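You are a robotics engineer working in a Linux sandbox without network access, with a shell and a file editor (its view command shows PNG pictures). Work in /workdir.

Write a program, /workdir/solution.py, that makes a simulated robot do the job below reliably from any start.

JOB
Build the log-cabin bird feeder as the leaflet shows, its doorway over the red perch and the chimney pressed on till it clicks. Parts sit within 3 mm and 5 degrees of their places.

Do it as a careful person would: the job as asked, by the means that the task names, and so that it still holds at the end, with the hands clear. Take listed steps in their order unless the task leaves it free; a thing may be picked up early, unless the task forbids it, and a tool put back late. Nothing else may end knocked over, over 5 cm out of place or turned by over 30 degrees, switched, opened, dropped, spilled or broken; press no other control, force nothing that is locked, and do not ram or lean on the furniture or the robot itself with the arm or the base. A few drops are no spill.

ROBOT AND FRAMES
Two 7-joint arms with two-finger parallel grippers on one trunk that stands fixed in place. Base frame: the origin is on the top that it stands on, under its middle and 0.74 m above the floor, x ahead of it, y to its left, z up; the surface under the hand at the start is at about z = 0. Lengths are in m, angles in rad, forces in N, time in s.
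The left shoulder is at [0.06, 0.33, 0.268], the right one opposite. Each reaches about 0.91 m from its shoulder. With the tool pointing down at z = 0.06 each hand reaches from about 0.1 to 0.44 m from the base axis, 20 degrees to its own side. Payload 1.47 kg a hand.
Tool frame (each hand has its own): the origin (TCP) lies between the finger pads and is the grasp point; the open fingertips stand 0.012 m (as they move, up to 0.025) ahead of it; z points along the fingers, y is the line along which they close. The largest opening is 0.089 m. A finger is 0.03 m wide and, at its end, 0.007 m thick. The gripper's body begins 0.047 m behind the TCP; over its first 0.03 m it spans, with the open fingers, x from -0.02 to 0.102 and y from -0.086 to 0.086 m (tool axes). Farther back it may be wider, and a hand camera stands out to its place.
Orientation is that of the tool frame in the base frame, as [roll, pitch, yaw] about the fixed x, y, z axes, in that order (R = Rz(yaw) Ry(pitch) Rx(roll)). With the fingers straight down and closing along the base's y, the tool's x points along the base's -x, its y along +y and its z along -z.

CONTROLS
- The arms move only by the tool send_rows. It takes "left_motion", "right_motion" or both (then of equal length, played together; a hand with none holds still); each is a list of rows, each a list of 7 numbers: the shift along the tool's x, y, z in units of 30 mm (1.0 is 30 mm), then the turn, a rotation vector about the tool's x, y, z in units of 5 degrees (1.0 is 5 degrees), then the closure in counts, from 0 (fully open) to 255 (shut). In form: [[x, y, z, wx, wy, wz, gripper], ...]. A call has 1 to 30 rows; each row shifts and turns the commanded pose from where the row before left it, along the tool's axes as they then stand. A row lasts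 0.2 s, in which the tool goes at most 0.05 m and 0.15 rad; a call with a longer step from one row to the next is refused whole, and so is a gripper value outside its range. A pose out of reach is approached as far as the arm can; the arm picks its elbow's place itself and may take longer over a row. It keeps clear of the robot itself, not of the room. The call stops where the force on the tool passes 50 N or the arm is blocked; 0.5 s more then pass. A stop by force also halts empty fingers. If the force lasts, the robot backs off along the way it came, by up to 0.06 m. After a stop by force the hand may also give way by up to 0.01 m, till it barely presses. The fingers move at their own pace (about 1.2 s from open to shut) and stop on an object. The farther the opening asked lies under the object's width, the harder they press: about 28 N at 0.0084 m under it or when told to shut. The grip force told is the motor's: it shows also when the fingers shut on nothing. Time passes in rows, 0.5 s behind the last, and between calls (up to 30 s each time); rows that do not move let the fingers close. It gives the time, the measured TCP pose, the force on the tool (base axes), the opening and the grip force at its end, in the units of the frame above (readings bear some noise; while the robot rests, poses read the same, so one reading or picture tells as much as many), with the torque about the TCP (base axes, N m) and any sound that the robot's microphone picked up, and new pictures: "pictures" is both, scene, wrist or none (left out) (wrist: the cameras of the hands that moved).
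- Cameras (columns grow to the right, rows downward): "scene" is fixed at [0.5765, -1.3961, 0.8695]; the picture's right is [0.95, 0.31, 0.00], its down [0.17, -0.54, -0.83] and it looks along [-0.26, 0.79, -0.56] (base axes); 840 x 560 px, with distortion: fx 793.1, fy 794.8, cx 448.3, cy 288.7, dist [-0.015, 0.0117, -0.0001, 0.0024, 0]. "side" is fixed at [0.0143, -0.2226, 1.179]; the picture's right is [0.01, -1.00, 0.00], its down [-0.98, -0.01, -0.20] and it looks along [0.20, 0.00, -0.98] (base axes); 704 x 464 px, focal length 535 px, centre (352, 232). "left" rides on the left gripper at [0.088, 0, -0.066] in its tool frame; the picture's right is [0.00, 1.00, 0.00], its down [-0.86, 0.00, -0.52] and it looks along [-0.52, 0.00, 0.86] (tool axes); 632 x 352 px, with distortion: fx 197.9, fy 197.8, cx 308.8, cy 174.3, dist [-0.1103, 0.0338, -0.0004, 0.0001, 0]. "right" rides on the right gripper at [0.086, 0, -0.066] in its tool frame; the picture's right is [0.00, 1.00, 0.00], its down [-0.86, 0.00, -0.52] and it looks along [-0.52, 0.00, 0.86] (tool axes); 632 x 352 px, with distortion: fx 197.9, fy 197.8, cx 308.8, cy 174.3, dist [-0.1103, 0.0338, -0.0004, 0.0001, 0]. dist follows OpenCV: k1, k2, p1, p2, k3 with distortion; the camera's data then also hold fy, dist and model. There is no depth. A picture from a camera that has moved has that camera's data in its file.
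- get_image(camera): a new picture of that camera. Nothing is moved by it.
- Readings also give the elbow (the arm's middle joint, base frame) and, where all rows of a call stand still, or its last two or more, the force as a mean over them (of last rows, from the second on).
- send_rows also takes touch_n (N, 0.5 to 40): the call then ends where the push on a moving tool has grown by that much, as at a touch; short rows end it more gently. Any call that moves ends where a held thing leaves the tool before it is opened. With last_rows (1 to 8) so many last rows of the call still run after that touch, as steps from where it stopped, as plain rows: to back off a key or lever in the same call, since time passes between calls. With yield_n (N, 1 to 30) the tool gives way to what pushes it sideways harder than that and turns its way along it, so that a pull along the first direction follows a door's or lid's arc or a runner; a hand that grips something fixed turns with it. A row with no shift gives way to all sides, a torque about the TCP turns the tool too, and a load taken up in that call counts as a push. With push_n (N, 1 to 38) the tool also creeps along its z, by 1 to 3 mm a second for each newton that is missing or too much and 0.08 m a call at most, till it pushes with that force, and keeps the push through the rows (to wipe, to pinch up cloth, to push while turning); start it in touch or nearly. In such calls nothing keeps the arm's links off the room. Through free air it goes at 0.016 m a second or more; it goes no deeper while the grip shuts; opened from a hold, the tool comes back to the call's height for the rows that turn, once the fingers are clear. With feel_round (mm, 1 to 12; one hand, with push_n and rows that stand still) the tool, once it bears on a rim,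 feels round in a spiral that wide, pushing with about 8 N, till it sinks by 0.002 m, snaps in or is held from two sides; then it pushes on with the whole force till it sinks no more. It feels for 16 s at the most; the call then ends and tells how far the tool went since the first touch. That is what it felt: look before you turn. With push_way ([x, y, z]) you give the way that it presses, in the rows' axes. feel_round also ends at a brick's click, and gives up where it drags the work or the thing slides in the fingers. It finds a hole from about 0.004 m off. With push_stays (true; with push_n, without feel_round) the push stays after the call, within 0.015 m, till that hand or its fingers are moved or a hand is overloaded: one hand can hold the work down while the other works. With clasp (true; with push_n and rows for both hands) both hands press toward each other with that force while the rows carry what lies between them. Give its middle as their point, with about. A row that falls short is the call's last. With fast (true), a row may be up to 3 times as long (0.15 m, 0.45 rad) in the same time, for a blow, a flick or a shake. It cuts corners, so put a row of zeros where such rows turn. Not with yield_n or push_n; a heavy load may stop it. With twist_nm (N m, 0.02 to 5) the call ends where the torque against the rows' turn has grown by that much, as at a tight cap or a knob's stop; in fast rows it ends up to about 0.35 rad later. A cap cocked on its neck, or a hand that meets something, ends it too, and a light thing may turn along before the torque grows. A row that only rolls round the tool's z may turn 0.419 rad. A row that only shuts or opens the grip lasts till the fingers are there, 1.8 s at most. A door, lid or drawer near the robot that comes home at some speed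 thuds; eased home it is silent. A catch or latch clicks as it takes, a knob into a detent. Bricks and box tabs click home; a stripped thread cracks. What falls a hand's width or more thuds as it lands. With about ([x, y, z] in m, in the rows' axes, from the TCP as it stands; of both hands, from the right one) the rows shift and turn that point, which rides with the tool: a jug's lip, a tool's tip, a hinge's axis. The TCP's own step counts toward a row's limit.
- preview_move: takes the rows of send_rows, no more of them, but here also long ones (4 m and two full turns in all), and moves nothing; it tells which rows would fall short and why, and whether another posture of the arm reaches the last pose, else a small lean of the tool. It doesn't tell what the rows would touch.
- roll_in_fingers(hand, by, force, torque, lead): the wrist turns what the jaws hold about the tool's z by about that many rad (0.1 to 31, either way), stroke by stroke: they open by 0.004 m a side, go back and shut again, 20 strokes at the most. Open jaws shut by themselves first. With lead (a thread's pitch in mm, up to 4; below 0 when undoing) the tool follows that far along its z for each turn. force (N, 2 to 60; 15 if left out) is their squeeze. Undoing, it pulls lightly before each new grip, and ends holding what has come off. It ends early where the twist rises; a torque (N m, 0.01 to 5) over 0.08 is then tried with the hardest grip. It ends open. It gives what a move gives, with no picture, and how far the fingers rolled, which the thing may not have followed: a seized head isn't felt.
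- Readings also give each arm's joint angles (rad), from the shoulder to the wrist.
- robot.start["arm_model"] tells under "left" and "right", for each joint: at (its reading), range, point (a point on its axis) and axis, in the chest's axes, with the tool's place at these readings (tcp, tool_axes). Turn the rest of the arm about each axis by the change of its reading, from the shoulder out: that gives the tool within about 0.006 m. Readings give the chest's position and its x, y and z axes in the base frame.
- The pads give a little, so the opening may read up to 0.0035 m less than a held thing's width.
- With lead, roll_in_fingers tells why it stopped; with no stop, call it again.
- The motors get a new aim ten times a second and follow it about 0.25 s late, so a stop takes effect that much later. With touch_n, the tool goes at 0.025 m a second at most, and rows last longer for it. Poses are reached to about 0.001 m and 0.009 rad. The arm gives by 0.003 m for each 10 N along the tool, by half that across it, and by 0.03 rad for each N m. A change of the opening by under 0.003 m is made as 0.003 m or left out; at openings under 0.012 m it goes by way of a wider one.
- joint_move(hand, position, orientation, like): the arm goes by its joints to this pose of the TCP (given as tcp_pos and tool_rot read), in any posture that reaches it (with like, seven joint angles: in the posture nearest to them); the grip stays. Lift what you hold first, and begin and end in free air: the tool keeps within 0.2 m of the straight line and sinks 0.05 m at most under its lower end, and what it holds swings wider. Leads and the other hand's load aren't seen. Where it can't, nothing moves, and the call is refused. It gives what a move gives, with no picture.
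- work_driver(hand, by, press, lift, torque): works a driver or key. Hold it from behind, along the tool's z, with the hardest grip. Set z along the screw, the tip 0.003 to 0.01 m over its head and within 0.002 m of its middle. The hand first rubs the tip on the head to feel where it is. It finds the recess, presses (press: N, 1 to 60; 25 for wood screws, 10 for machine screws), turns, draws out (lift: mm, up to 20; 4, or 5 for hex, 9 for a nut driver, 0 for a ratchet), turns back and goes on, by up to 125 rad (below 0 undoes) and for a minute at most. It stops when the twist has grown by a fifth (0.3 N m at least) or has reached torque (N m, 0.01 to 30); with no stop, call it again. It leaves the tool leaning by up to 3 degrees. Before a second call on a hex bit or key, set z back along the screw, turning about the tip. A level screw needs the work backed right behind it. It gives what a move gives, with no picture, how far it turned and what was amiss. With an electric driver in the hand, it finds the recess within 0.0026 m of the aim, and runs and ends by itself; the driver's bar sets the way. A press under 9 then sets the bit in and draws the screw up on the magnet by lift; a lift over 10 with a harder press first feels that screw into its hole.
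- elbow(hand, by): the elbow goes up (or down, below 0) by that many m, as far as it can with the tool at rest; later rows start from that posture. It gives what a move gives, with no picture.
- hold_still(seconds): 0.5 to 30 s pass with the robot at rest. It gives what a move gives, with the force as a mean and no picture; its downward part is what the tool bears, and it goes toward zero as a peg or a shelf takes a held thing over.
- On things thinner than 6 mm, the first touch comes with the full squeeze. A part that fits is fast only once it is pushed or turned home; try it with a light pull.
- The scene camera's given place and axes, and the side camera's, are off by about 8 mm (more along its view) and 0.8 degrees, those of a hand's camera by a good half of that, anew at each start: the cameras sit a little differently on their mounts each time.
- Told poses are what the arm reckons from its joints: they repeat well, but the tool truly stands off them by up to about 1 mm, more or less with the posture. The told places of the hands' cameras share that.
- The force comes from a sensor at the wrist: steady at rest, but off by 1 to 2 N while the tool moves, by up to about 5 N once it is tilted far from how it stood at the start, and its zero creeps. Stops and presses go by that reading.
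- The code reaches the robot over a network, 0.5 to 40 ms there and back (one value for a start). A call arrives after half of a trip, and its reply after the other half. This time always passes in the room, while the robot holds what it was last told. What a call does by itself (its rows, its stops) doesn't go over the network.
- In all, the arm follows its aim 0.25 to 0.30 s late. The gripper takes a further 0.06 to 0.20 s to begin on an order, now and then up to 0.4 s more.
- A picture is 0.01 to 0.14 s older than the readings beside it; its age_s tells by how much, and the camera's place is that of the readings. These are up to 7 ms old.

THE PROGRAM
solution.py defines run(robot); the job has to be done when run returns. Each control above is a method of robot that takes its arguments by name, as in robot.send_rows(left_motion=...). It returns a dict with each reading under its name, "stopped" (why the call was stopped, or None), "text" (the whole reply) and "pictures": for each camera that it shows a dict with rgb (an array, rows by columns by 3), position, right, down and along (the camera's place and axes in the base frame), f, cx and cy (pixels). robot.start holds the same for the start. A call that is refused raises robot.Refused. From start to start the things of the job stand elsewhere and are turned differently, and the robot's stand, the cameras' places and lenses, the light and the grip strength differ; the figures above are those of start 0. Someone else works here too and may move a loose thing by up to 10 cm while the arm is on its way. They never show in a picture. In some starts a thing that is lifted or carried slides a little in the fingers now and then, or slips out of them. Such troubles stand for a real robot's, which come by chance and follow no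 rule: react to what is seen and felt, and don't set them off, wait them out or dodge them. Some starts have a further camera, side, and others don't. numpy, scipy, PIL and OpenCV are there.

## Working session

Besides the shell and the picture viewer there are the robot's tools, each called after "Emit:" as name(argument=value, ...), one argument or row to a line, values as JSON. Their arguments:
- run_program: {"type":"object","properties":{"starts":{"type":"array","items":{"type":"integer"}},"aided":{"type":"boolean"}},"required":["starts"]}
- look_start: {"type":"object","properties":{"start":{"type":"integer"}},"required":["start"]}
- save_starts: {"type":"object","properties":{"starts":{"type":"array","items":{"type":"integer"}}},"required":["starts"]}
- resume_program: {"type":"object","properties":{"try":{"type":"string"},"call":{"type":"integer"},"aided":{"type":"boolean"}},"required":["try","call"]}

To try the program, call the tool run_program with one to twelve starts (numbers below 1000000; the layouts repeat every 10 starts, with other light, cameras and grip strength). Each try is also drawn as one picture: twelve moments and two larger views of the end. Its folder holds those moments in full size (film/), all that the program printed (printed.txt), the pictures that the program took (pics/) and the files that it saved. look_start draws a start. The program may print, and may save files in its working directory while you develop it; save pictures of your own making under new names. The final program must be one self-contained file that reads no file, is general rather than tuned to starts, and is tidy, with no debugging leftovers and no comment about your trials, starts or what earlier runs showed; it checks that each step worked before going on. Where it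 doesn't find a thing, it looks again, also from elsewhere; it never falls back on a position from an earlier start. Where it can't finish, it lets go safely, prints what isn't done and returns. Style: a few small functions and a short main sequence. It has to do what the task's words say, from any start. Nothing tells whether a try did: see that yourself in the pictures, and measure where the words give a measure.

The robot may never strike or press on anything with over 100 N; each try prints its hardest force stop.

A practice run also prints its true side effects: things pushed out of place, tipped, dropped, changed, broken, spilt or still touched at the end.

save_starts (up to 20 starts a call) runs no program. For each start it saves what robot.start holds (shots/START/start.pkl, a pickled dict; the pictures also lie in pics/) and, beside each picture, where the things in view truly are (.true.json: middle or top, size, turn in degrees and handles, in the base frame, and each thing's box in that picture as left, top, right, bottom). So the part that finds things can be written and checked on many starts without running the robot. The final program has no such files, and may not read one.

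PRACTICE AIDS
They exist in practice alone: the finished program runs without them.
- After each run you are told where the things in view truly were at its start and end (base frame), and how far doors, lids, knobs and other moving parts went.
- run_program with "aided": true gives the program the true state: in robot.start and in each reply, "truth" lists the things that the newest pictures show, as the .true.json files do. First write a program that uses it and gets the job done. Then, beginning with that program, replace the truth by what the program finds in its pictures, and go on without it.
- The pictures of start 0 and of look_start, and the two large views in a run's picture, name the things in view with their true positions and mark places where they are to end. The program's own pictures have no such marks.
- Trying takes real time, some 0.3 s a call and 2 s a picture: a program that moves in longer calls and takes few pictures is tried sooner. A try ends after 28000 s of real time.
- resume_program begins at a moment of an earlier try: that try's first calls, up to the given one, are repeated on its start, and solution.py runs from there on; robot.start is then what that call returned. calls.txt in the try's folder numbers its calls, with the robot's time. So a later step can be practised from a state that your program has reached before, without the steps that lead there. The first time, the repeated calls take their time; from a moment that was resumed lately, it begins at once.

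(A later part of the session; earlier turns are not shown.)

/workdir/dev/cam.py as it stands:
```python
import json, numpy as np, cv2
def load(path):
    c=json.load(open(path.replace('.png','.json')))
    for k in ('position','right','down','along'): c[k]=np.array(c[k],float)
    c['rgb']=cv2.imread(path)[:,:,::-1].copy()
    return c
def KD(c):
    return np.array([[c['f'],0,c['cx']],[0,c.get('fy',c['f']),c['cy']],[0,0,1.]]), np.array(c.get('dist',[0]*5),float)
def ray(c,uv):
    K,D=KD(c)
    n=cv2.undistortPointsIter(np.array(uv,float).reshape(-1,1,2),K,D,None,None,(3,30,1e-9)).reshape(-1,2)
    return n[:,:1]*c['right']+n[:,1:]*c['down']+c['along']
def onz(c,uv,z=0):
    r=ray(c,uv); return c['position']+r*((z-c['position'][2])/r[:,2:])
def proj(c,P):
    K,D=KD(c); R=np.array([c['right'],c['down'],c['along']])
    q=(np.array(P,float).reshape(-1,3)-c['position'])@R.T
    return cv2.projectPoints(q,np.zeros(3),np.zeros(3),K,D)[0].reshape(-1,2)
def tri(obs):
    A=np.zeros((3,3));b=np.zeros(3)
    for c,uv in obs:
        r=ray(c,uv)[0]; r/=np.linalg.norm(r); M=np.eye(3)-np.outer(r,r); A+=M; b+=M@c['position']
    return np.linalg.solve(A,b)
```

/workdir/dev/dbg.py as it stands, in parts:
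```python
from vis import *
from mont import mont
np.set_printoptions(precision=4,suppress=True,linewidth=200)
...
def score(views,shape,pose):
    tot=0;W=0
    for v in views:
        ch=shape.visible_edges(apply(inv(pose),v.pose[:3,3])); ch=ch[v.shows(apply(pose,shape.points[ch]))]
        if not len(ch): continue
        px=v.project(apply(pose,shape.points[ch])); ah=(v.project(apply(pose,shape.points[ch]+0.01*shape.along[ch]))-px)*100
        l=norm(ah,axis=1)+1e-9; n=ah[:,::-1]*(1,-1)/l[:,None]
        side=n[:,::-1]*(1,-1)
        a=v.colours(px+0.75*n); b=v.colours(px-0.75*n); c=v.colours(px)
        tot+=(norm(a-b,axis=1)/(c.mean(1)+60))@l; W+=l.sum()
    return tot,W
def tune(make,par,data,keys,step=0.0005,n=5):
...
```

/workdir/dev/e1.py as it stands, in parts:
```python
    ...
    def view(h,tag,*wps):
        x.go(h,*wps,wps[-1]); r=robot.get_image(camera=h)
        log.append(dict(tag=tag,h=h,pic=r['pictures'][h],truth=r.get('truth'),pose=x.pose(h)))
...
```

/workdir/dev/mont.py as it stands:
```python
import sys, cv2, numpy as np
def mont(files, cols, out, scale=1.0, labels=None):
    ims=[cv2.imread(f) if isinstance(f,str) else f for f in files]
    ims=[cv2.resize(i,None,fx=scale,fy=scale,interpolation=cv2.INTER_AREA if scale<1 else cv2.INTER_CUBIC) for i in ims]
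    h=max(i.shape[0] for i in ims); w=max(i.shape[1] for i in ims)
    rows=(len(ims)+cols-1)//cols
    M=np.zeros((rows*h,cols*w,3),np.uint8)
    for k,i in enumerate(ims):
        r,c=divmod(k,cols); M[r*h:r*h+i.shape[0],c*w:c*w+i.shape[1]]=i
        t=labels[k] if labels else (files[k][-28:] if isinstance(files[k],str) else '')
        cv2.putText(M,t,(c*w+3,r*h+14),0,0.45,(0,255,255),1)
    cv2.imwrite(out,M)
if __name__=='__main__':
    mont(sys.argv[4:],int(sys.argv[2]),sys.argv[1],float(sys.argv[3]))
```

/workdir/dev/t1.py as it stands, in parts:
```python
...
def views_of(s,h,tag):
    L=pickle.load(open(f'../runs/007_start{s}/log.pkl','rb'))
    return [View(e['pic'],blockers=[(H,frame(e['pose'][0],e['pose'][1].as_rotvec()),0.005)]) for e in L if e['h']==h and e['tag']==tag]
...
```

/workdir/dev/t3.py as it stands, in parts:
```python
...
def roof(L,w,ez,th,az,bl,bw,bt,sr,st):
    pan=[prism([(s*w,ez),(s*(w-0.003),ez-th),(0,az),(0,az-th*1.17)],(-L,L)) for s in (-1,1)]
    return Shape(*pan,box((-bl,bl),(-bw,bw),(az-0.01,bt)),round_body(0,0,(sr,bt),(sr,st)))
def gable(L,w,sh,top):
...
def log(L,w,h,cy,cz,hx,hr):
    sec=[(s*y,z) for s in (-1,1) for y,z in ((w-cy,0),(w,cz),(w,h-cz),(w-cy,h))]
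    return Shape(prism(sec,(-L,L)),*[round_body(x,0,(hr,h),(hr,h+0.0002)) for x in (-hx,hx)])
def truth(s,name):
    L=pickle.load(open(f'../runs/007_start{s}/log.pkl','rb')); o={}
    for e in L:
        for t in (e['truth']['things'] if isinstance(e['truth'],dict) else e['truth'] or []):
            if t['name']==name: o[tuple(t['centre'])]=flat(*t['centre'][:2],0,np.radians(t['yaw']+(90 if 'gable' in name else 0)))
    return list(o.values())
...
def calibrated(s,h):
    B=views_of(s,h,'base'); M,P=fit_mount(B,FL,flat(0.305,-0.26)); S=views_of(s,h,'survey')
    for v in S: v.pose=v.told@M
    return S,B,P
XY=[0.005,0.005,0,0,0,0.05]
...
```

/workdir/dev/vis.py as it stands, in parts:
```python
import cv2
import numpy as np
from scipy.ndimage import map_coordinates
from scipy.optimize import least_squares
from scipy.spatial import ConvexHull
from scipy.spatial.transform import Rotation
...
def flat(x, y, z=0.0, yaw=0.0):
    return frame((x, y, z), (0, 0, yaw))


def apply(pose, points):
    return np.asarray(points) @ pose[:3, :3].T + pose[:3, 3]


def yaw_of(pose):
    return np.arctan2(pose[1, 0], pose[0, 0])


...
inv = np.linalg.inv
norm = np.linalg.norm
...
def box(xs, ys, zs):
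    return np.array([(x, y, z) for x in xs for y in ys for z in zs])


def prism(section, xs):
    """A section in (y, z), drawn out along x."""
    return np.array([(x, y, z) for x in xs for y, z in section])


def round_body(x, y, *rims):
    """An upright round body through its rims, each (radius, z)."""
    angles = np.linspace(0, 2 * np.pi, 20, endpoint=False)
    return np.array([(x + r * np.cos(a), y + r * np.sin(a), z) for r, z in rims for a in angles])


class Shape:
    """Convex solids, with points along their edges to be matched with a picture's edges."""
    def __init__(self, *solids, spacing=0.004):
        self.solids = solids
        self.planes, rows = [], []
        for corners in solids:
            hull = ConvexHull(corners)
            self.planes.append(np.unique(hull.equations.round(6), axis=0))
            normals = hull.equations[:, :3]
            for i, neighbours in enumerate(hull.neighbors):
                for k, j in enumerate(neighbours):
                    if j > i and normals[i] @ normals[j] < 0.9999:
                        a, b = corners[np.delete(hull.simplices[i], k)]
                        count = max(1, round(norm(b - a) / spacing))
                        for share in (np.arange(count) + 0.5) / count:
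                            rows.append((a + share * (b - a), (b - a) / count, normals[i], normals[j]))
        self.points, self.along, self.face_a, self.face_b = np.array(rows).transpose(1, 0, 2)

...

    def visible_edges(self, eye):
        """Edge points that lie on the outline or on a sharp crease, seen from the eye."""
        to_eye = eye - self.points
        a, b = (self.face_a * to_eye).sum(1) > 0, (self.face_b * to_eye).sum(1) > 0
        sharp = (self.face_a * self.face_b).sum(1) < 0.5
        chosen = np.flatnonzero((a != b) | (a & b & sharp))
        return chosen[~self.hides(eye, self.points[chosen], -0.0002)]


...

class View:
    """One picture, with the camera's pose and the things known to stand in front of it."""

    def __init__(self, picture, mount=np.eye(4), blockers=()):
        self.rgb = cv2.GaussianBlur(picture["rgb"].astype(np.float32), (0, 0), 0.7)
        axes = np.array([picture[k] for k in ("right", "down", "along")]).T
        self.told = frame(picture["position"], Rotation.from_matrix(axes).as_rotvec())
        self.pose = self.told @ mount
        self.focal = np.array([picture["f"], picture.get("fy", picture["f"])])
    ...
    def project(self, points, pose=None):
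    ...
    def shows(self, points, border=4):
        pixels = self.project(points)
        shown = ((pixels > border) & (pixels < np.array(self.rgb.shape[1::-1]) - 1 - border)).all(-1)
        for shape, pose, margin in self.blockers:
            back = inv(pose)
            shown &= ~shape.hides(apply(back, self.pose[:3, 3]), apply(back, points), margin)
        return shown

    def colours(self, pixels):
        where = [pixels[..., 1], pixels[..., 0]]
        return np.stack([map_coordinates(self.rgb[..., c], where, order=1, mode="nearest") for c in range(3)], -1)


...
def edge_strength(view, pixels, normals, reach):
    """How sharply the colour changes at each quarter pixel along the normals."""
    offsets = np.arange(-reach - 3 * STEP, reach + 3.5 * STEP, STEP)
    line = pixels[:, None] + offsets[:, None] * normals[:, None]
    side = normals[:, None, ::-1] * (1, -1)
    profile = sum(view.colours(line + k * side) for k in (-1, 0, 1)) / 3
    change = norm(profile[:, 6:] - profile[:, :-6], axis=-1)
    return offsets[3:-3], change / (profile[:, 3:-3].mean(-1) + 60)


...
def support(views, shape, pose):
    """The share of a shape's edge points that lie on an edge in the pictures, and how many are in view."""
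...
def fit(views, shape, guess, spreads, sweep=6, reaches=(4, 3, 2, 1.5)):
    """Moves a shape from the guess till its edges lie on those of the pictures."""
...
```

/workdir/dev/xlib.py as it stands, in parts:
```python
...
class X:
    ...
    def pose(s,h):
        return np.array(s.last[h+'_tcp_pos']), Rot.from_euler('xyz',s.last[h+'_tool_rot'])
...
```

View /workdir/v/a.png

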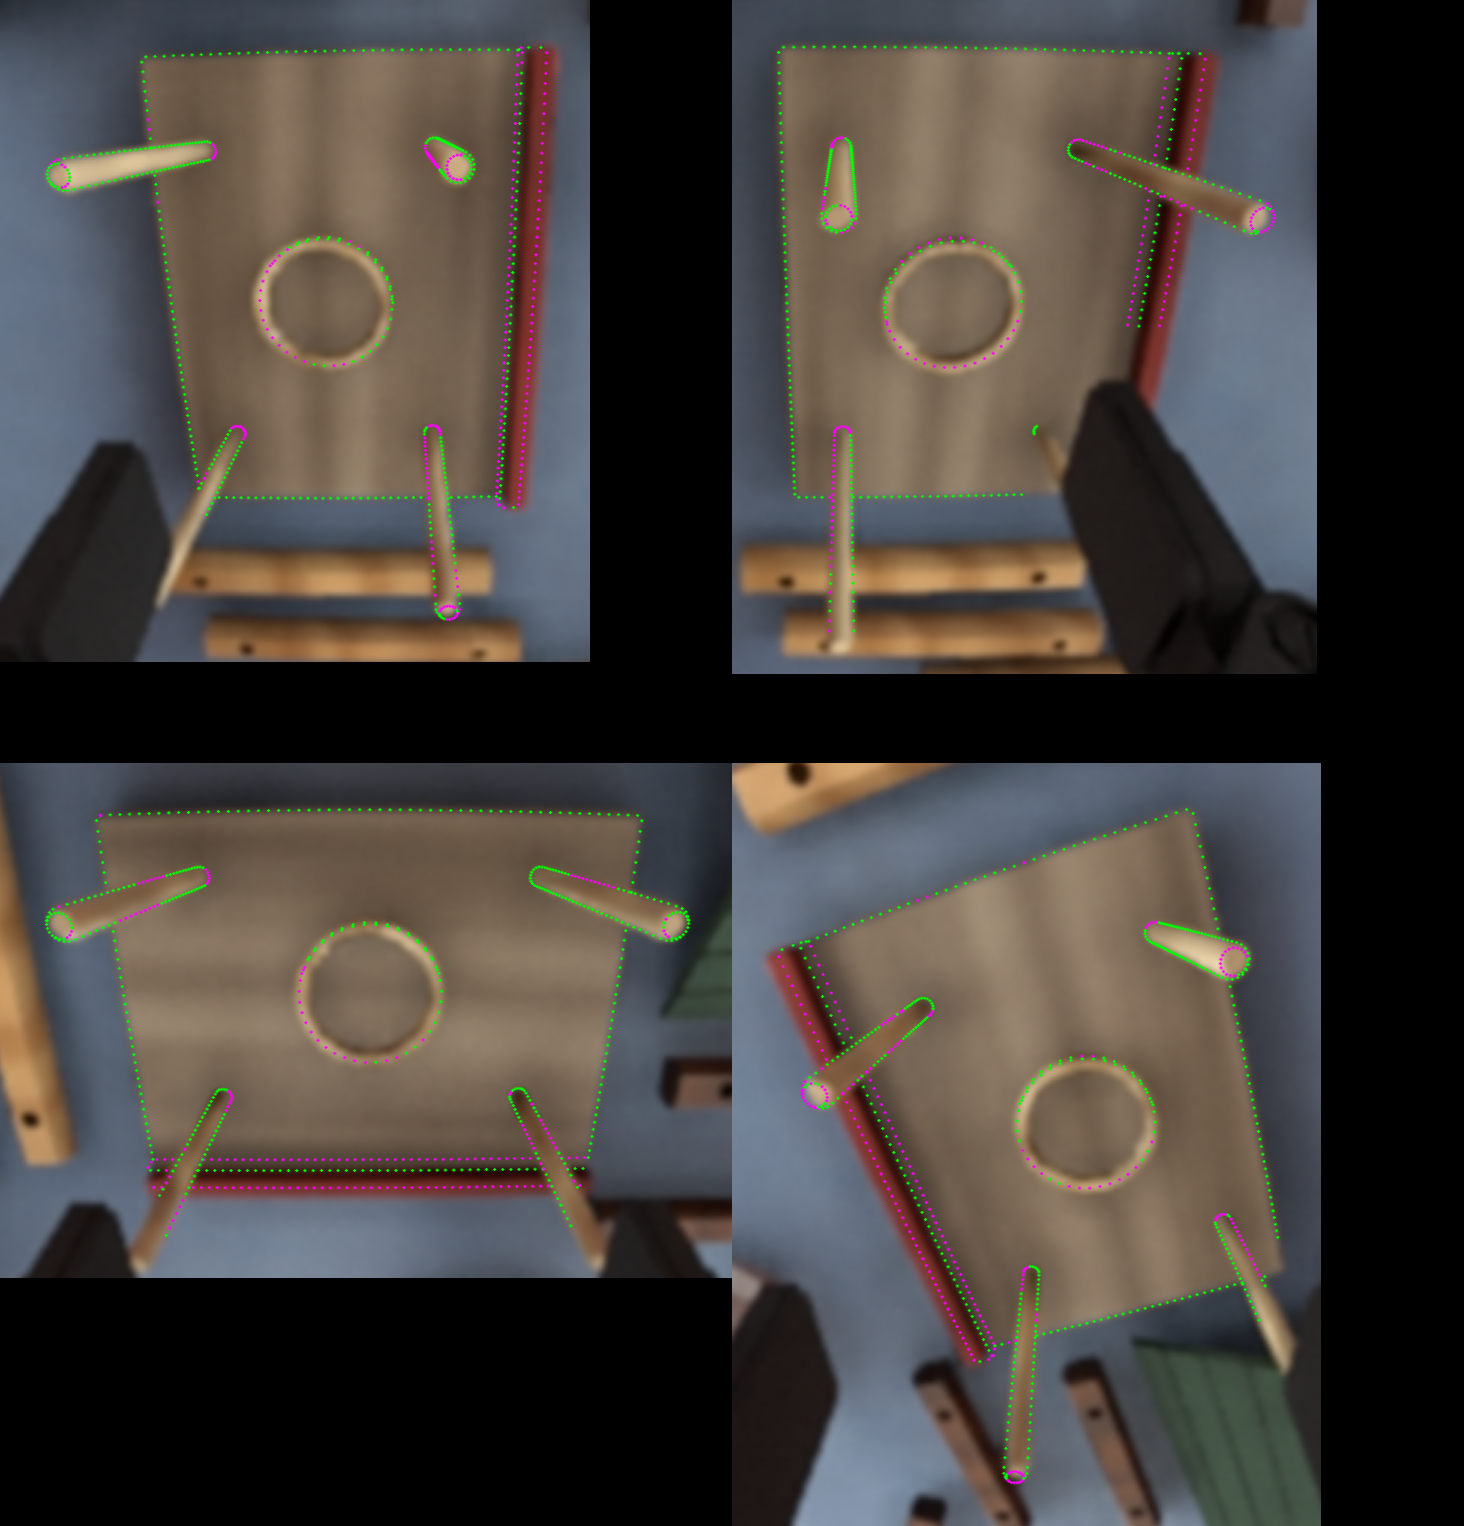

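```bash
cd /workdir/dev; sed -i 's/round_body(0,0,(sr,bt),(sr,st))/round_body(0,0,(max(sr,0.001),bt),(max(sr,0.001),st))/; s/    pan=\[prism/    th=max(th,0.001); pan=[prism/' t3.py; rm ../v/a.png; time python3 t3.py
```

```text
{'L': 104.0, 'w': 92.6, 'ez': 5.1, 'th': 2.4, 'az': 64.0, 'bl': 105.2, 'bw': 14.7, 'bt': 79.7, 'sr': 4.7, 'st': 94.1} 0.1568
{'L': 71.0, 'w': 10.0, 'sh': 23.1, 'top': 69.0} 0.2613
{'L': 104.2, 'w': 92.4, 'ez': 5.2, 'th': -1.6, 'az': 65.9, 'bl': 105.3, 'bw': 14.7, 'bt': 79.6, 'sr': 4.7, 'st': 94.0} 0.169
{'L': 71.9, 'w': 10.1, 'sh': 21.3, 'top': 68.4} 0.2705
real	0m13.688s
user	0m15.118s
sys	0m0.152s
```

```bash
cd /workdir/dev; cat > t4.py <<'E'
from t3 import *
import collections
def feats(rgb,ref):
    l=np.log(rgb+4)-np.log(ref+4)
    return np.stack([l[...,0]-l[...,2], l[...,1]-(l[...,0]+l[...,2])/2, l.mean(-1)],-1)
def table_colour(v):
    g=np.mgrid[0.1:0.5:0.01,-0.8:0.35:0.01,0:1].reshape(3,-1).T
    g=g[v.shows(g)]; c=v.colours(v.project(g)); b=np.log((c[:,2]+4)/(c[:,0]+4))
    return np.median(c[b>np.percentile(b,60)],axis=0)
G=lambda xs,ys,z: np.array([(x,y,z(x,y) if callable(z) else z) for x in xs for y in ys])
ring=lambda r,z: round_body(0,0,(r,z))
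P={'long log':G(np.linspace(-.055,.055,12),(-.006,0,.006),.02),'short log':G(np.linspace(-.04,.04,12),(-.006,0,.006),.02),
'door block':ring(.01,.02),'seed cup':np.vstack([ring(.01,.04),ring(.018,.04)]),'feeder chimney':ring(.0135,.04),
'feeder gable':G(np.linspace(-.06,.06,12),(-.005,.005),lambda x,y:.069-abs(x)*.65),'feeder roof':G(np.linspace(-.09,.09,8),(-.08,-.06,-.04,.04,.06,.08),lambda x,y:.065-abs(y)*.65)}
st=collections.defaultdict(list)
for s in (0,1,4,6,8,9):
  for h in ('left','right'):
    S,B,Pf=calibrated(s,h)
    for v in S+B[:1]:
        ref=table_colour(v); st['ref'].append(np.array([[np.log(ref[0]/ref[2]),np.log(ref[1]/np.sqrt(ref[0]*ref[2])),np.log(ref.mean())]]))
        for n,p in P.items():
            for T in truth(s,n):
                q=apply(T,p)
                if v.shows(q).all() and norm(q[0,:2]-v.pose[:2,3])<0.25: st[n].append(feats(v.colours(v.project(q)),ref))
        for n,p in (('plate',G((-.07,-.04,.04,.065),(-.095,-.04,0,.04,.095),.012)),('perch',G((-.095,),np.linspace(-.1,.1,9),.023)),('table',G(np.linspace(-.19,-.12,5),np.linspace(0,.4,9),0))):
            q=apply(Pf,p); q=q[v.shows(q)]
            if len(q) and norm(q[0,:2]-v.pose[:2,3])<0.3: st[n].append(feats(v.colours(v.project(q)),ref))
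for n,a in st.items():
    a=np.vstack(a); print(n.ljust(15),*[np.percentile(a[:,k],[2,15,50,85,98]).round(2) for k in range(3)])
E
python3 t4.py
```

```text
ref             [-0.34 -0.26 -0.22 -0.16 -0.14] [-0.03 -0.02 -0.01  0.01  0.03] [4.57 4.66 4.75 4.81 4.96]
long log        [0.59 0.85 0.96 1.05 1.15] [0.02 0.06 0.09 0.11 0.12] [-0.07  0.04  0.18  0.31  0.44]
door block      [0.65 0.75 1.   1.18 1.24] [-0.34 -0.33 -0.3  -0.25 -0.21] [-0.63 -0.47 -0.35 -0.17  0.13]
seed cup        [0.4  0.46 0.55 0.62 0.67] [-0.01  0.01  0.04  0.06  0.07] [-1.01 -0.87 -0.62 -0.31 -0.12]
feeder chimney  [0.31 0.37 0.4  0.42 0.44] [0.   0.01 0.01 0.02 0.02] [0.28 0.33 0.4  0.48 0.53]
table           [-0.04 -0.    0.03  0.13  0.94] [-0.01  0.    0.01  0.02  0.08] [-0.28 -0.    0.1   0.24  0.5 ]
plate           [0.54 0.58 0.62 0.65 0.73] [0.02 0.03 0.04 0.05 0.08] [-0.21 -0.11 -0.01  0.11  0.32]
perch           [0.91 0.99 1.14 1.2  1.25] [-0.35 -0.33 -0.31 -0.29 -0.28] [-0.51 -0.41 -0.32 -0.24 -0.05]
short log       [0.45 0.66 0.78 0.89 0.98] [-0.07 -0.05 -0.04 -0.03 -0.02] [-0.5  -0.39 -0.27 -0.13  0.  ]
feeder gable    [1.07 1.14 1.21 1.65 1.93] [-0.49 -0.44 -0.35 -0.32 -0.3 ] [-1.37 -1.14 -0.49 -0.16 -0.06]
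feeder roof     [0.22 0.24 0.3  0.53 0.7 ] [0.13 0.15 0.19 0.22 0.23] [-1.37 -1.16 -0.68 -0.25 -0.15]
```

```bash
cd /workdir/dev
cat > t5.py <<'E'
from t3 import *
import cam
C={s:calibrated(s,'left') for s in (0,1,4,6,8,9)}
lp=dict(L=0.095,w=0.012,h=0.02,cy=0.005,cz=0.005,hx=0.07,hr=0.005)
for it in range(2):
    d=[]
    for s in C:
        V=C[s][0]+C[s][1]
        for T in truth(s,'long log'):
            P=fit(V,log(**lp),T,XY); d.append((V,P))
            if it: d[-1]=(V,P,T)
    if it: 
        e=np.array([[*(P[:2,3]-T[:2,3])*1000,np.degrees(yaw_of(P)-yaw_of(T))] for V,P,T in d]); print(e.mean(0),e.std(0))
    tune(log,lp,[x[:2] for x in d[::2]],list(lp),step=0.0005,n=4)
S,B,P=C[1]
mont([np.clip(v.rgb[:,:,::-1],0,255).astype(np.uint8)[a:a+150,380:632] for v,a in ((S[0],0),(S[1],40),(B[0],200))],3,'../v/a.png',2,['']*3)
for v in (S[0],S[1],B[0]): print(v.pose[:3,3])
E
python3 t5.py
```

```text
{'L': 94.7, 'w': 11.6, 'h': 19.9, 'cy': 4.4, 'cz': 5.5, 'hx': 69.9, 'hr': 4.0} 0.2802
[ 0.6668 -0.9247 -0.0877] [0.4191 0.702  0.3488]
{'L': 94.7, 'w': 11.6, 'h': 19.4, 'cy': 3.7, 'cz': 5.5, 'hx': 69.7, 'hr': 3.8} 0.285
[0.2684 0.14   0.3665]
[ 0.2678 -0.0111  0.3666]
[ 0.2985 -0.2695  0.3401]
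```

View /workdir/v/a.png

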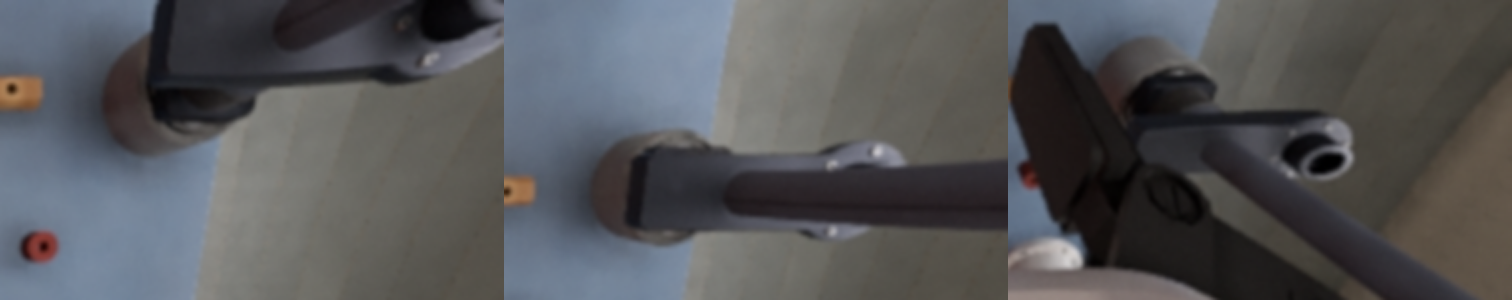

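```bash
cd /workdir/dev; python3 - <<'E'
s=open('vis.py').read()
s=s.replace("change / (profile[:, 3:-3].mean(-1) + 60)","change / (profile.mean((1, 2))[:, None] + 60)")
open('vis.py','w').write(s)
s=open('dbg.py').read()
s=s.replace("norm(a-b,axis=1)/(c.mean(1)+60)","norm(a-b,axis=1)/150")
open('dbg.py','w').write(s)
E
cat >> t5.py <<'E'
def tri(obs):
    return least_squares(lambda p:np.concatenate([v.project(p)-q for v,q in obs]),[0,0,0.1]).x
f=lambda k,u,v:((S[0],S[1],B[0])[k],np.array([380+(u-504*k)/2,(0,40,200)[k]+v/2]))
print(tri([f(0,168,76),f(1,641,226)]),tri([f(1,649,149),f(2,1138,128)]),tri([f(0,300,20),f(1,738,193),f(2,1215,152)]), tri([f(0,430,60),f(1,832,231)]))
E
python3 t5.py
```

```text
{'L': 94.7, 'w': 11.3, 'h': 19.9, 'cy': 4.2, 'cz': 5.7, 'hx': 69.8, 'hr': 4.3} 0.3013
[ 0.6676 -0.9715 -0.0618] [0.3888 0.6743 0.3782]
{'L': 94.6, 'w': 11.3, 'h': 19.7, 'cy': 4.0, 'cz': 5.4, 'hx': 69.7, 'hr': 4.3} 0.3044
[0.2678 0.1403 0.3668]
[ 0.2672 -0.0108  0.3669]
[ 0.2979 -0.2693  0.3403]
[0.0648 0.0244 0.0982] [ 0.0736 -0.0287  0.1051] [-0.0006  0.0003  0.1069] [-0.0781  0.0275  0.1058]
```

```bash
cd /workdir/dev; python3 - <<'E'
s=open('vis.py').read()
s=s.replace('''    def visible_edges(self''','''    def distance(self, points):
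        """How far each point is at least from the shape; below zero inside it."""
        return np.min([(points @ planes[:, :3].T + planes[:, 3]).max(1) for planes in self.planes], axis=0)

    def visible_edges(self''')
s=s.replace("        self.solids = solids\n","")
s=s.replace("import cv2\n",'"""Builds the log-cabin bird feeder with two arms, guided by the hand cameras and the wrist force."""\nfrom dataclasses import dataclass\nfrom functools import cached_property, lru_cache\n\nimport cv2\n')
s=s.replace("from scipy.optimize import least_squares\n","")
s=s.replace('''    def colours(self, pixels):''','''    @cached_property
    def tints(self):
        """Each pixel's warmth, greenness and lightness, against those of the blue table top."""
        spots = box(np.arange(0.1, 0.5, 0.01), np.arange(-0.8, 0.35, 0.01), [0])
        seen = self.colours(self.project(spots[self.shows(spots)])) + 4
        blueness = seen[:, 2] / seen[:, 0]
        table = np.median(seen[blueness >= np.percentile(blueness, 70)], axis=0)
        red, green, blue = np.moveaxis(np.log((self.rgb + 4) / table), -1, 0)
        return np.stack([red - blue, green - (red + blue) / 2, (red + green + blue) / 3], -1)

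    def likeness(self, tint, points):
        """How well the picture has that tint, from 0 to 1, where it shows the points."""
        low, high = np.array(TINTS[tint]).T
        beyond = np.maximum(np.maximum(low - self.tints, self.tints - high), 0) / (0.1, 0.035, 0.2)
        column, row = np.moveaxis(np.rint(self.project(points)).astype(int), -1, 0)
        fits = np.pad(np.exp(-(beyond ** 2).sum(-1)), 1)
        return fits[np.clip(row + 1, 0, fits.shape[0] - 1), np.clip(column + 1, 0, fits.shape[1] - 1)]

    def colours(self, pixels):''')
s=s.replace('''class View:''','''# Ranges of warmth, greenness and lightness.
TINTS = {
    "table": ((-0.4, 0.15), (-0.06, 0.06), (-1.2, 1.0)),
    "orange": ((0.72, 1.8), (0.03, 0.25), (-0.6, 1.0)),
    "brown": ((0.55, 1.6), (-0.14, -0.015), (-1.2, 0.1)),
    "red": ((0.65, 3.0), (-0.9, -0.2), (-2.5, 0.6)),
    "seeds": ((0.35, 0.85), (-0.04, 0.1), (-1.6, -0.15)),
    "white": ((0.2, 0.5), (-0.05, 0.05), (0.15, 1.5)),
    "beige": ((0.45, 0.75), (0.0, 0.1), (-0.6, 0.6)),
    "green": ((0.1, 0.9), (0.11, 0.5), (-2.0, 0.3)),
}


class View:''')
open('vis.py','w').write(s)
s=open('dbg.py').read().replace("from vis import *","from vis import *\nfrom scipy.optimize import least_squares"); open('dbg.py','w').write(s)
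E
cat > parts.py <<'E'
from vis import *  # DEV


# ---------------------------------------------------------------- the kit
# Each part's frame lies under its middle, with x along its length. The floor's lies between the pegs, x away from the perch.

PLATE_TOP, COURSE, PEG_TOP, RING_TOP = 0.012, 0.02, 0.132, 0.02
PEG_X, PEG_Y = 0.05, 0.07
GABLE_APEX, ROOF_APEX, RIDGE_TOP, STUD_TOP = 0.07, 0.06, 0.08, 0.095


@dataclass(eq=False)
class Kind:
    name: str
    shape: Shape
    patches: list            # (points, tint, weight): where the part shows which colours, and where it must not
    period: float            # the turn about the upright after which it looks the same; 0 if round
    width: float = 0.0       # between the fingers
    grasps: tuple = ()       # (shift along it, height of the TCP, tilt); only the first suits building


@dataclass(eq=False)
class Part:
    kind: Kind
    pose: np.ndarray


def spread(limit, count):
    return np.linspace(-limit, limit, count)


def disc(x, radius, z):
    return round_body(x, 0, (radius, z), (radius, z + 0.0002))


def rim(radius, z):
    return round_body(0, 0, (radius, z))


def log_kind(name, half, hole, tint, grasps):
    section = [(side * y, z) for side in (-1, 1) for y, z in ((0.0075, 0), (0.0117, 0.005), (0.0117, 0.015), (0.0075, COURSE))]
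    shape = Shape(prism(section, (-half, half)), disc(-hole, 0.0045, COURSE), disc(hole, 0.0045, COURSE))
    top = box([*spread(hole - 0.012, 8), -half + 0.005, half - 0.005], (-0.005, 0.005), [COURSE])
    around = np.vstack([box(spread(half, 6), (-0.02, 0.02), [0.01]), box((-half - 0.01, half + 0.01), spread(0.005, 3), [0.01])])
    return Kind(name, shape, [(top, tint, 1), (around, tint, -1)], np.pi, 0.024, grasps)


def gable_kind():
    outline = ((-0.075, 0), (0.075, 0), (-0.075, 0.021), (0.075, 0.021), (0, GABLE_APEX))
    shape = Shape(np.array([(x, y, z) for x, z in outline for y in (-0.01, 0.01)]))
    top = np.array([(x, y, GABLE_APEX - 0.003 - 0.65 * abs(x)) for x in spread(0.069, 9) for y in (-0.006, 0.006)])
    foot = box(spread(0.069, 5), (-0.006, 0.006), [0.003])
    ends = box((-0.088, 0.088), spread(0.006, 3), [0.015])
    return Kind("gable", shape, [(np.vstack([top, foot]), "red", 1), (ends, "red", -0.5)], np.pi, 0.02, ((0, 0.066, 0),))


def roof_kind():
    panels = [prism([(side * 0.0922, 0.0045), (side * 0.0895, 0), (0, 0.065), (0, ROOF_APEX)], (-0.105, 0.105)) for side in (-1, 1)]
    shape = Shape(*panels, box((-0.105, 0.105), (-0.015, 0.015), (0.055, RIDGE_TOP)),
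                  round_body(0, 0, (0.0045, RIDGE_TOP), (0.0045, STUD_TOP)))
    tiles = np.array([(x, y, 0.065 - 0.66 * abs(y)) for x in spread(0.095, 5) for y in (-0.08, -0.045, 0.045, 0.08)])
    ridge = box(spread(0.098, 8), (-0.008, 0.008), [RIDGE_TOP])
    return Kind("roof", shape, [(tiles, "green", 0.6), (ridge, "brown", 0.4), (ridge, "green", -0.5)], np.pi, 0.03, ((0, 0.089, 0),))


def floor_kind():
    pegs = [round_body(x, y, (0.004, PLATE_TOP), (0.004, PEG_TOP - 0.004), (0.0022, PEG_TOP - 0.001))
            for x in (-PEG_X, PEG_X) for y in (-PEG_Y, PEG_Y)]
    shape = Shape(box((-0.1, 0.075), (-0.11, 0.11), (0, PLATE_TOP)), box((-0.1, -0.09), (-0.11, 0.11), (PLATE_TOP, 0.023)),
                  *pegs, disc(0, 0.0316, 0.018), disc(0, 0.0268, 0.0183), spacing=0.006)
    plate = box((-0.075, -0.04, 0.04, 0.068), spread(0.103, 5), [PLATE_TOP])
    perch = box([-0.095], spread(0.103, 9), [0.023])
    return Kind("floor", shape, [(plate, "beige", 0.5), (perch, "red", 0.5)], 2 * np.pi)


FLOOR, GABLE, ROOF = floor_kind(), gable_kind(), roof_kind()
LONG_LOG = log_kind("long log", 0.095, PEG_Y, "orange", ((0.035, 0.03, 0.2), (0.03, 0.033, -0.4), (-0.03, 0.033, 0.4)))
SHORT_LOG = log_kind("short log", 0.075, PEG_X, "brown", ((0, 0.028, 0), (0.03, 0.033, -0.4), (-0.03, 0.033, 0.4)))
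BLOCK = Kind("door block", Shape(round_body(0, 0, (0.014, 0), (0.014, COURSE)), disc(0, 0.0045, COURSE)),
             [(rim(0.01, COURSE), "red", 1), (rim(0.027, 0.01), "red", -1)], 0, 0.028, ((0, 0.034, 0),))
CUP = Kind("seed cup", Shape(round_body(0, 0, (0.025, 0), (0.025, 0.04))),
           [(np.vstack([rim(0.008, 0.04), rim(0.019, 0.04)]), "seeds", 1), (rim(0.034, 0.04), "seeds", -0.7)], 0, 0.05, ((0, 0.04, 0),))
CHIMNEY = Kind("chimney", Shape(round_body(0, 0, (0.014, 0), (0.014, 0.035)), round_body(0, 0, (0.017, 0.035), (0.017, 0.04)), disc(0, 0.009, 0.04)),
               [(rim(0.0135, 0.04), "white", 1), (rim(0.003, 0.04), "white", -0.7), (rim(0.03, 0.03), "white", -0.7)], 0, 0.034, ((0, 0.04, 0),))
LOOSE_KINDS = (CUP, LONG_LOG, SHORT_LOG, BLOCK, GABLE, ROOF, CHIMNEY)


# ---------------------------------------------------------------- finding things

ON_TABLE = (0.01, 0.01, 0, 0, 0, 0.1)


def colour_scores(view, kind, places):
    """How well the picture's colours suit the part standing at each place (x, y, yaw)."""
    x, y, yaw = np.asarray(places).T[..., None]
    total = 0
    for points, tint, weight in kind.patches:
        u, v, z = points.T
        world = np.stack([x + u * np.cos(yaw) - v * np.sin(yaw), y + u * np.sin(yaw) + v * np.cos(yaw), z + 0 * x], -1)
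        total = total + weight * view.likeness(tint, world).mean(1)
    return total


def candidates(view, kind, middle, radius):
    """The places within a radius where the colours suit the part, the best first."""
    points, tint, _ = kind.patches[0]
    pitch = 0.008 if kind in (FLOOR, ROOF) else 0.004
    steps = np.arange(-radius, radius, pitch)
    spots = box(middle[0] + steps, middle[1] + steps, [0])
    spots = spots[(spots[:, 0] > -0.03) & (spots[:, 0] < 0.7) & (spots[:, 1] > -0.9) & (spots[:, 1] < 0.42)]
    core = rim(0.045 if kind is ROOF else norm(points[:, :2], axis=1).min(), points[:, 2].max() - (0.03 if kind is ROOF else 0))
    spots = spots[view.likeness(tint, spots[:, None] + core[::2]).mean(1) > 0.25]
    places = box(np.arange(len(spots)), [0], np.arange(0, kind.period + 1e-3, 0.07)).reshape(-1, 3)
    places[:, :2] = spots[places[:, 0].astype(int), :2]
    scores = np.concatenate([colour_scores(view, kind, chunk) for chunk in np.array_split(places, len(places) // 20000 + 1)])
    while len(scores) and scores.max() > 0.5:
        best = places[scores.argmax()]
        yield flat(best[0], best[1], 0, best[2])
        scores[norm(places[:, :2] - best[:2], axis=1) < (0.1 if kind in (FLOOR, ROOF) else 0.018)] = 0


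def find(view, kind, middle=None, radius=0.36):
    """The parts of a kind that stand on the table and are in full view."""
    found = []
    middle = view.pose[:2, 3] if middle is None else middle
    for guess, _ in zip(candidates(view, kind, middle, radius), range(12)):
        pose = fit([view], kind.shape, guess, ON_TABLE[:5] + (0.1 * bool(kind.period),), sweep=3)
        share, _ = support([view], kind.shape, pose)
        colour = colour_scores(view, kind, [(*pose[:2, 3], yaw_of(pose))])[0]
        shown = view.shows(apply(pose, kind.shape.points)).mean()
        LOGS.append((kind.name, pose, share, colour, shown))  # DEV
        if share > 0.55 and colour > 0.5 and shown > 0.75:
            found.append((share + colour, Part(kind, pose)))
    kept = []
    for _, part in sorted(found, key=lambda entry: -entry[0]):
        if not any(overlap(part, other) for other in kept):
            kept.append(part)
    return kept


def overlap(part, other):
    return other.kind.shape.distance(apply(inv(other.pose) @ part.pose, np.vstack([part.kind.shape.points, (0, 0, 0.01)]))).min() < -0.003
LOGS = []  # DEV
E
cat > t6.py <<'E'
from t3 import *
from parts import *
import parts,collections
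NM={'long log':LONG_LOG,'short log':SHORT_LOG,'door block':BLOCK,'seed cup':CUP,'feeder chimney':CHIMNEY,'feeder gable':GABLE,'feeder roof':ROOF}
st=collections.defaultdict(list); t=time.time()
for s in (0,1,4,6,8,9):
  got=set()
  for h in ('left','right'):
    S,B,Pf=calibrated(s,h)
    if h=='left': print(s,[(p.pose[:2,3].round(3),round(yaw_of(p.pose),2)) for p in find(views_of(s,h,'base')[0],FLOOR)])
    for v in S:
        for n,k in NM.items():
            parts.LOGS.clear(); F=find(v,k); T=truth(s,n)
            for _,P,sh,co,shown in parts.LOGS:
                d=[norm(P[:2,3]-t[:2,3]) for t in T]; ok=min(d)<0.005; kept=any(f.pose is P for f in F)
                if ok and kept: got.add((n,int(np.argmin(d))))
                if ok and shown>.75: st[n].append((min(d)*1000,sh,co))
                if kept and not ok: print('FALSE',s,h,n,P[:2,3],round(min(d),3),round(sh,2),round(co,2),round(shown,2))
  print(s,len(got),[(n,i) for n in NM for i in range(len(truth(s,n))) if (n,i) not in got],round(time.time()-t))
for n,a in st.items(): a=np.array(a); print(n,len(a),a.min(0).round(2),np.median(a,0).round(2),a.max(0).round(2))
E
python3 t6.py
```

```text
0 []
0 16 [] 12
1 [(array([ 0.309, -0.261]), np.float64(0.0))]
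1 16 [] 24
4 [(array([ 0.31 , -0.261]), np.float64(-0.0))]
4 16 [] 36
6 [(array([ 0.309, -0.261]), np.float64(-0.0))]
6 16 [] 47
8 [(array([ 0.304, -0.269]), np.float64(-0.0))]
8 16 [] 60
9 [(array([ 0.315, -0.262]), np.float64(0.0))]
9 16 [] 72
long log 53 [0.07 0.51 0.91] [1.01 0.89 1.  ] [2.83 0.98 1.  ]
door block 23 [0.14 0.85 1.  ] [1.43 0.96 1.  ] [2.37 1.   1.  ]
seed cup 10 [0.04 0.47 0.93] [0.99 0.69 1.  ] [3.58 0.85 1.  ]
feeder chimney 9 [0.05 0.85 0.92] [1.42 0.9  0.97] [2.42 0.97 1.  ]
short log 33 [0.81 0.88 0.99] [1.68 0.96 1.  ] [3.39 0.98 1.  ]
feeder gable 27 [0.58 0.79 1.  ] [1.96 0.9  1.  ] [3.85 0.99 1.  ]
feeder roof 11 [0.86 0.74 0.9 ] [1.84 0.86 0.97] [3.32 0.94 1.  ]
```

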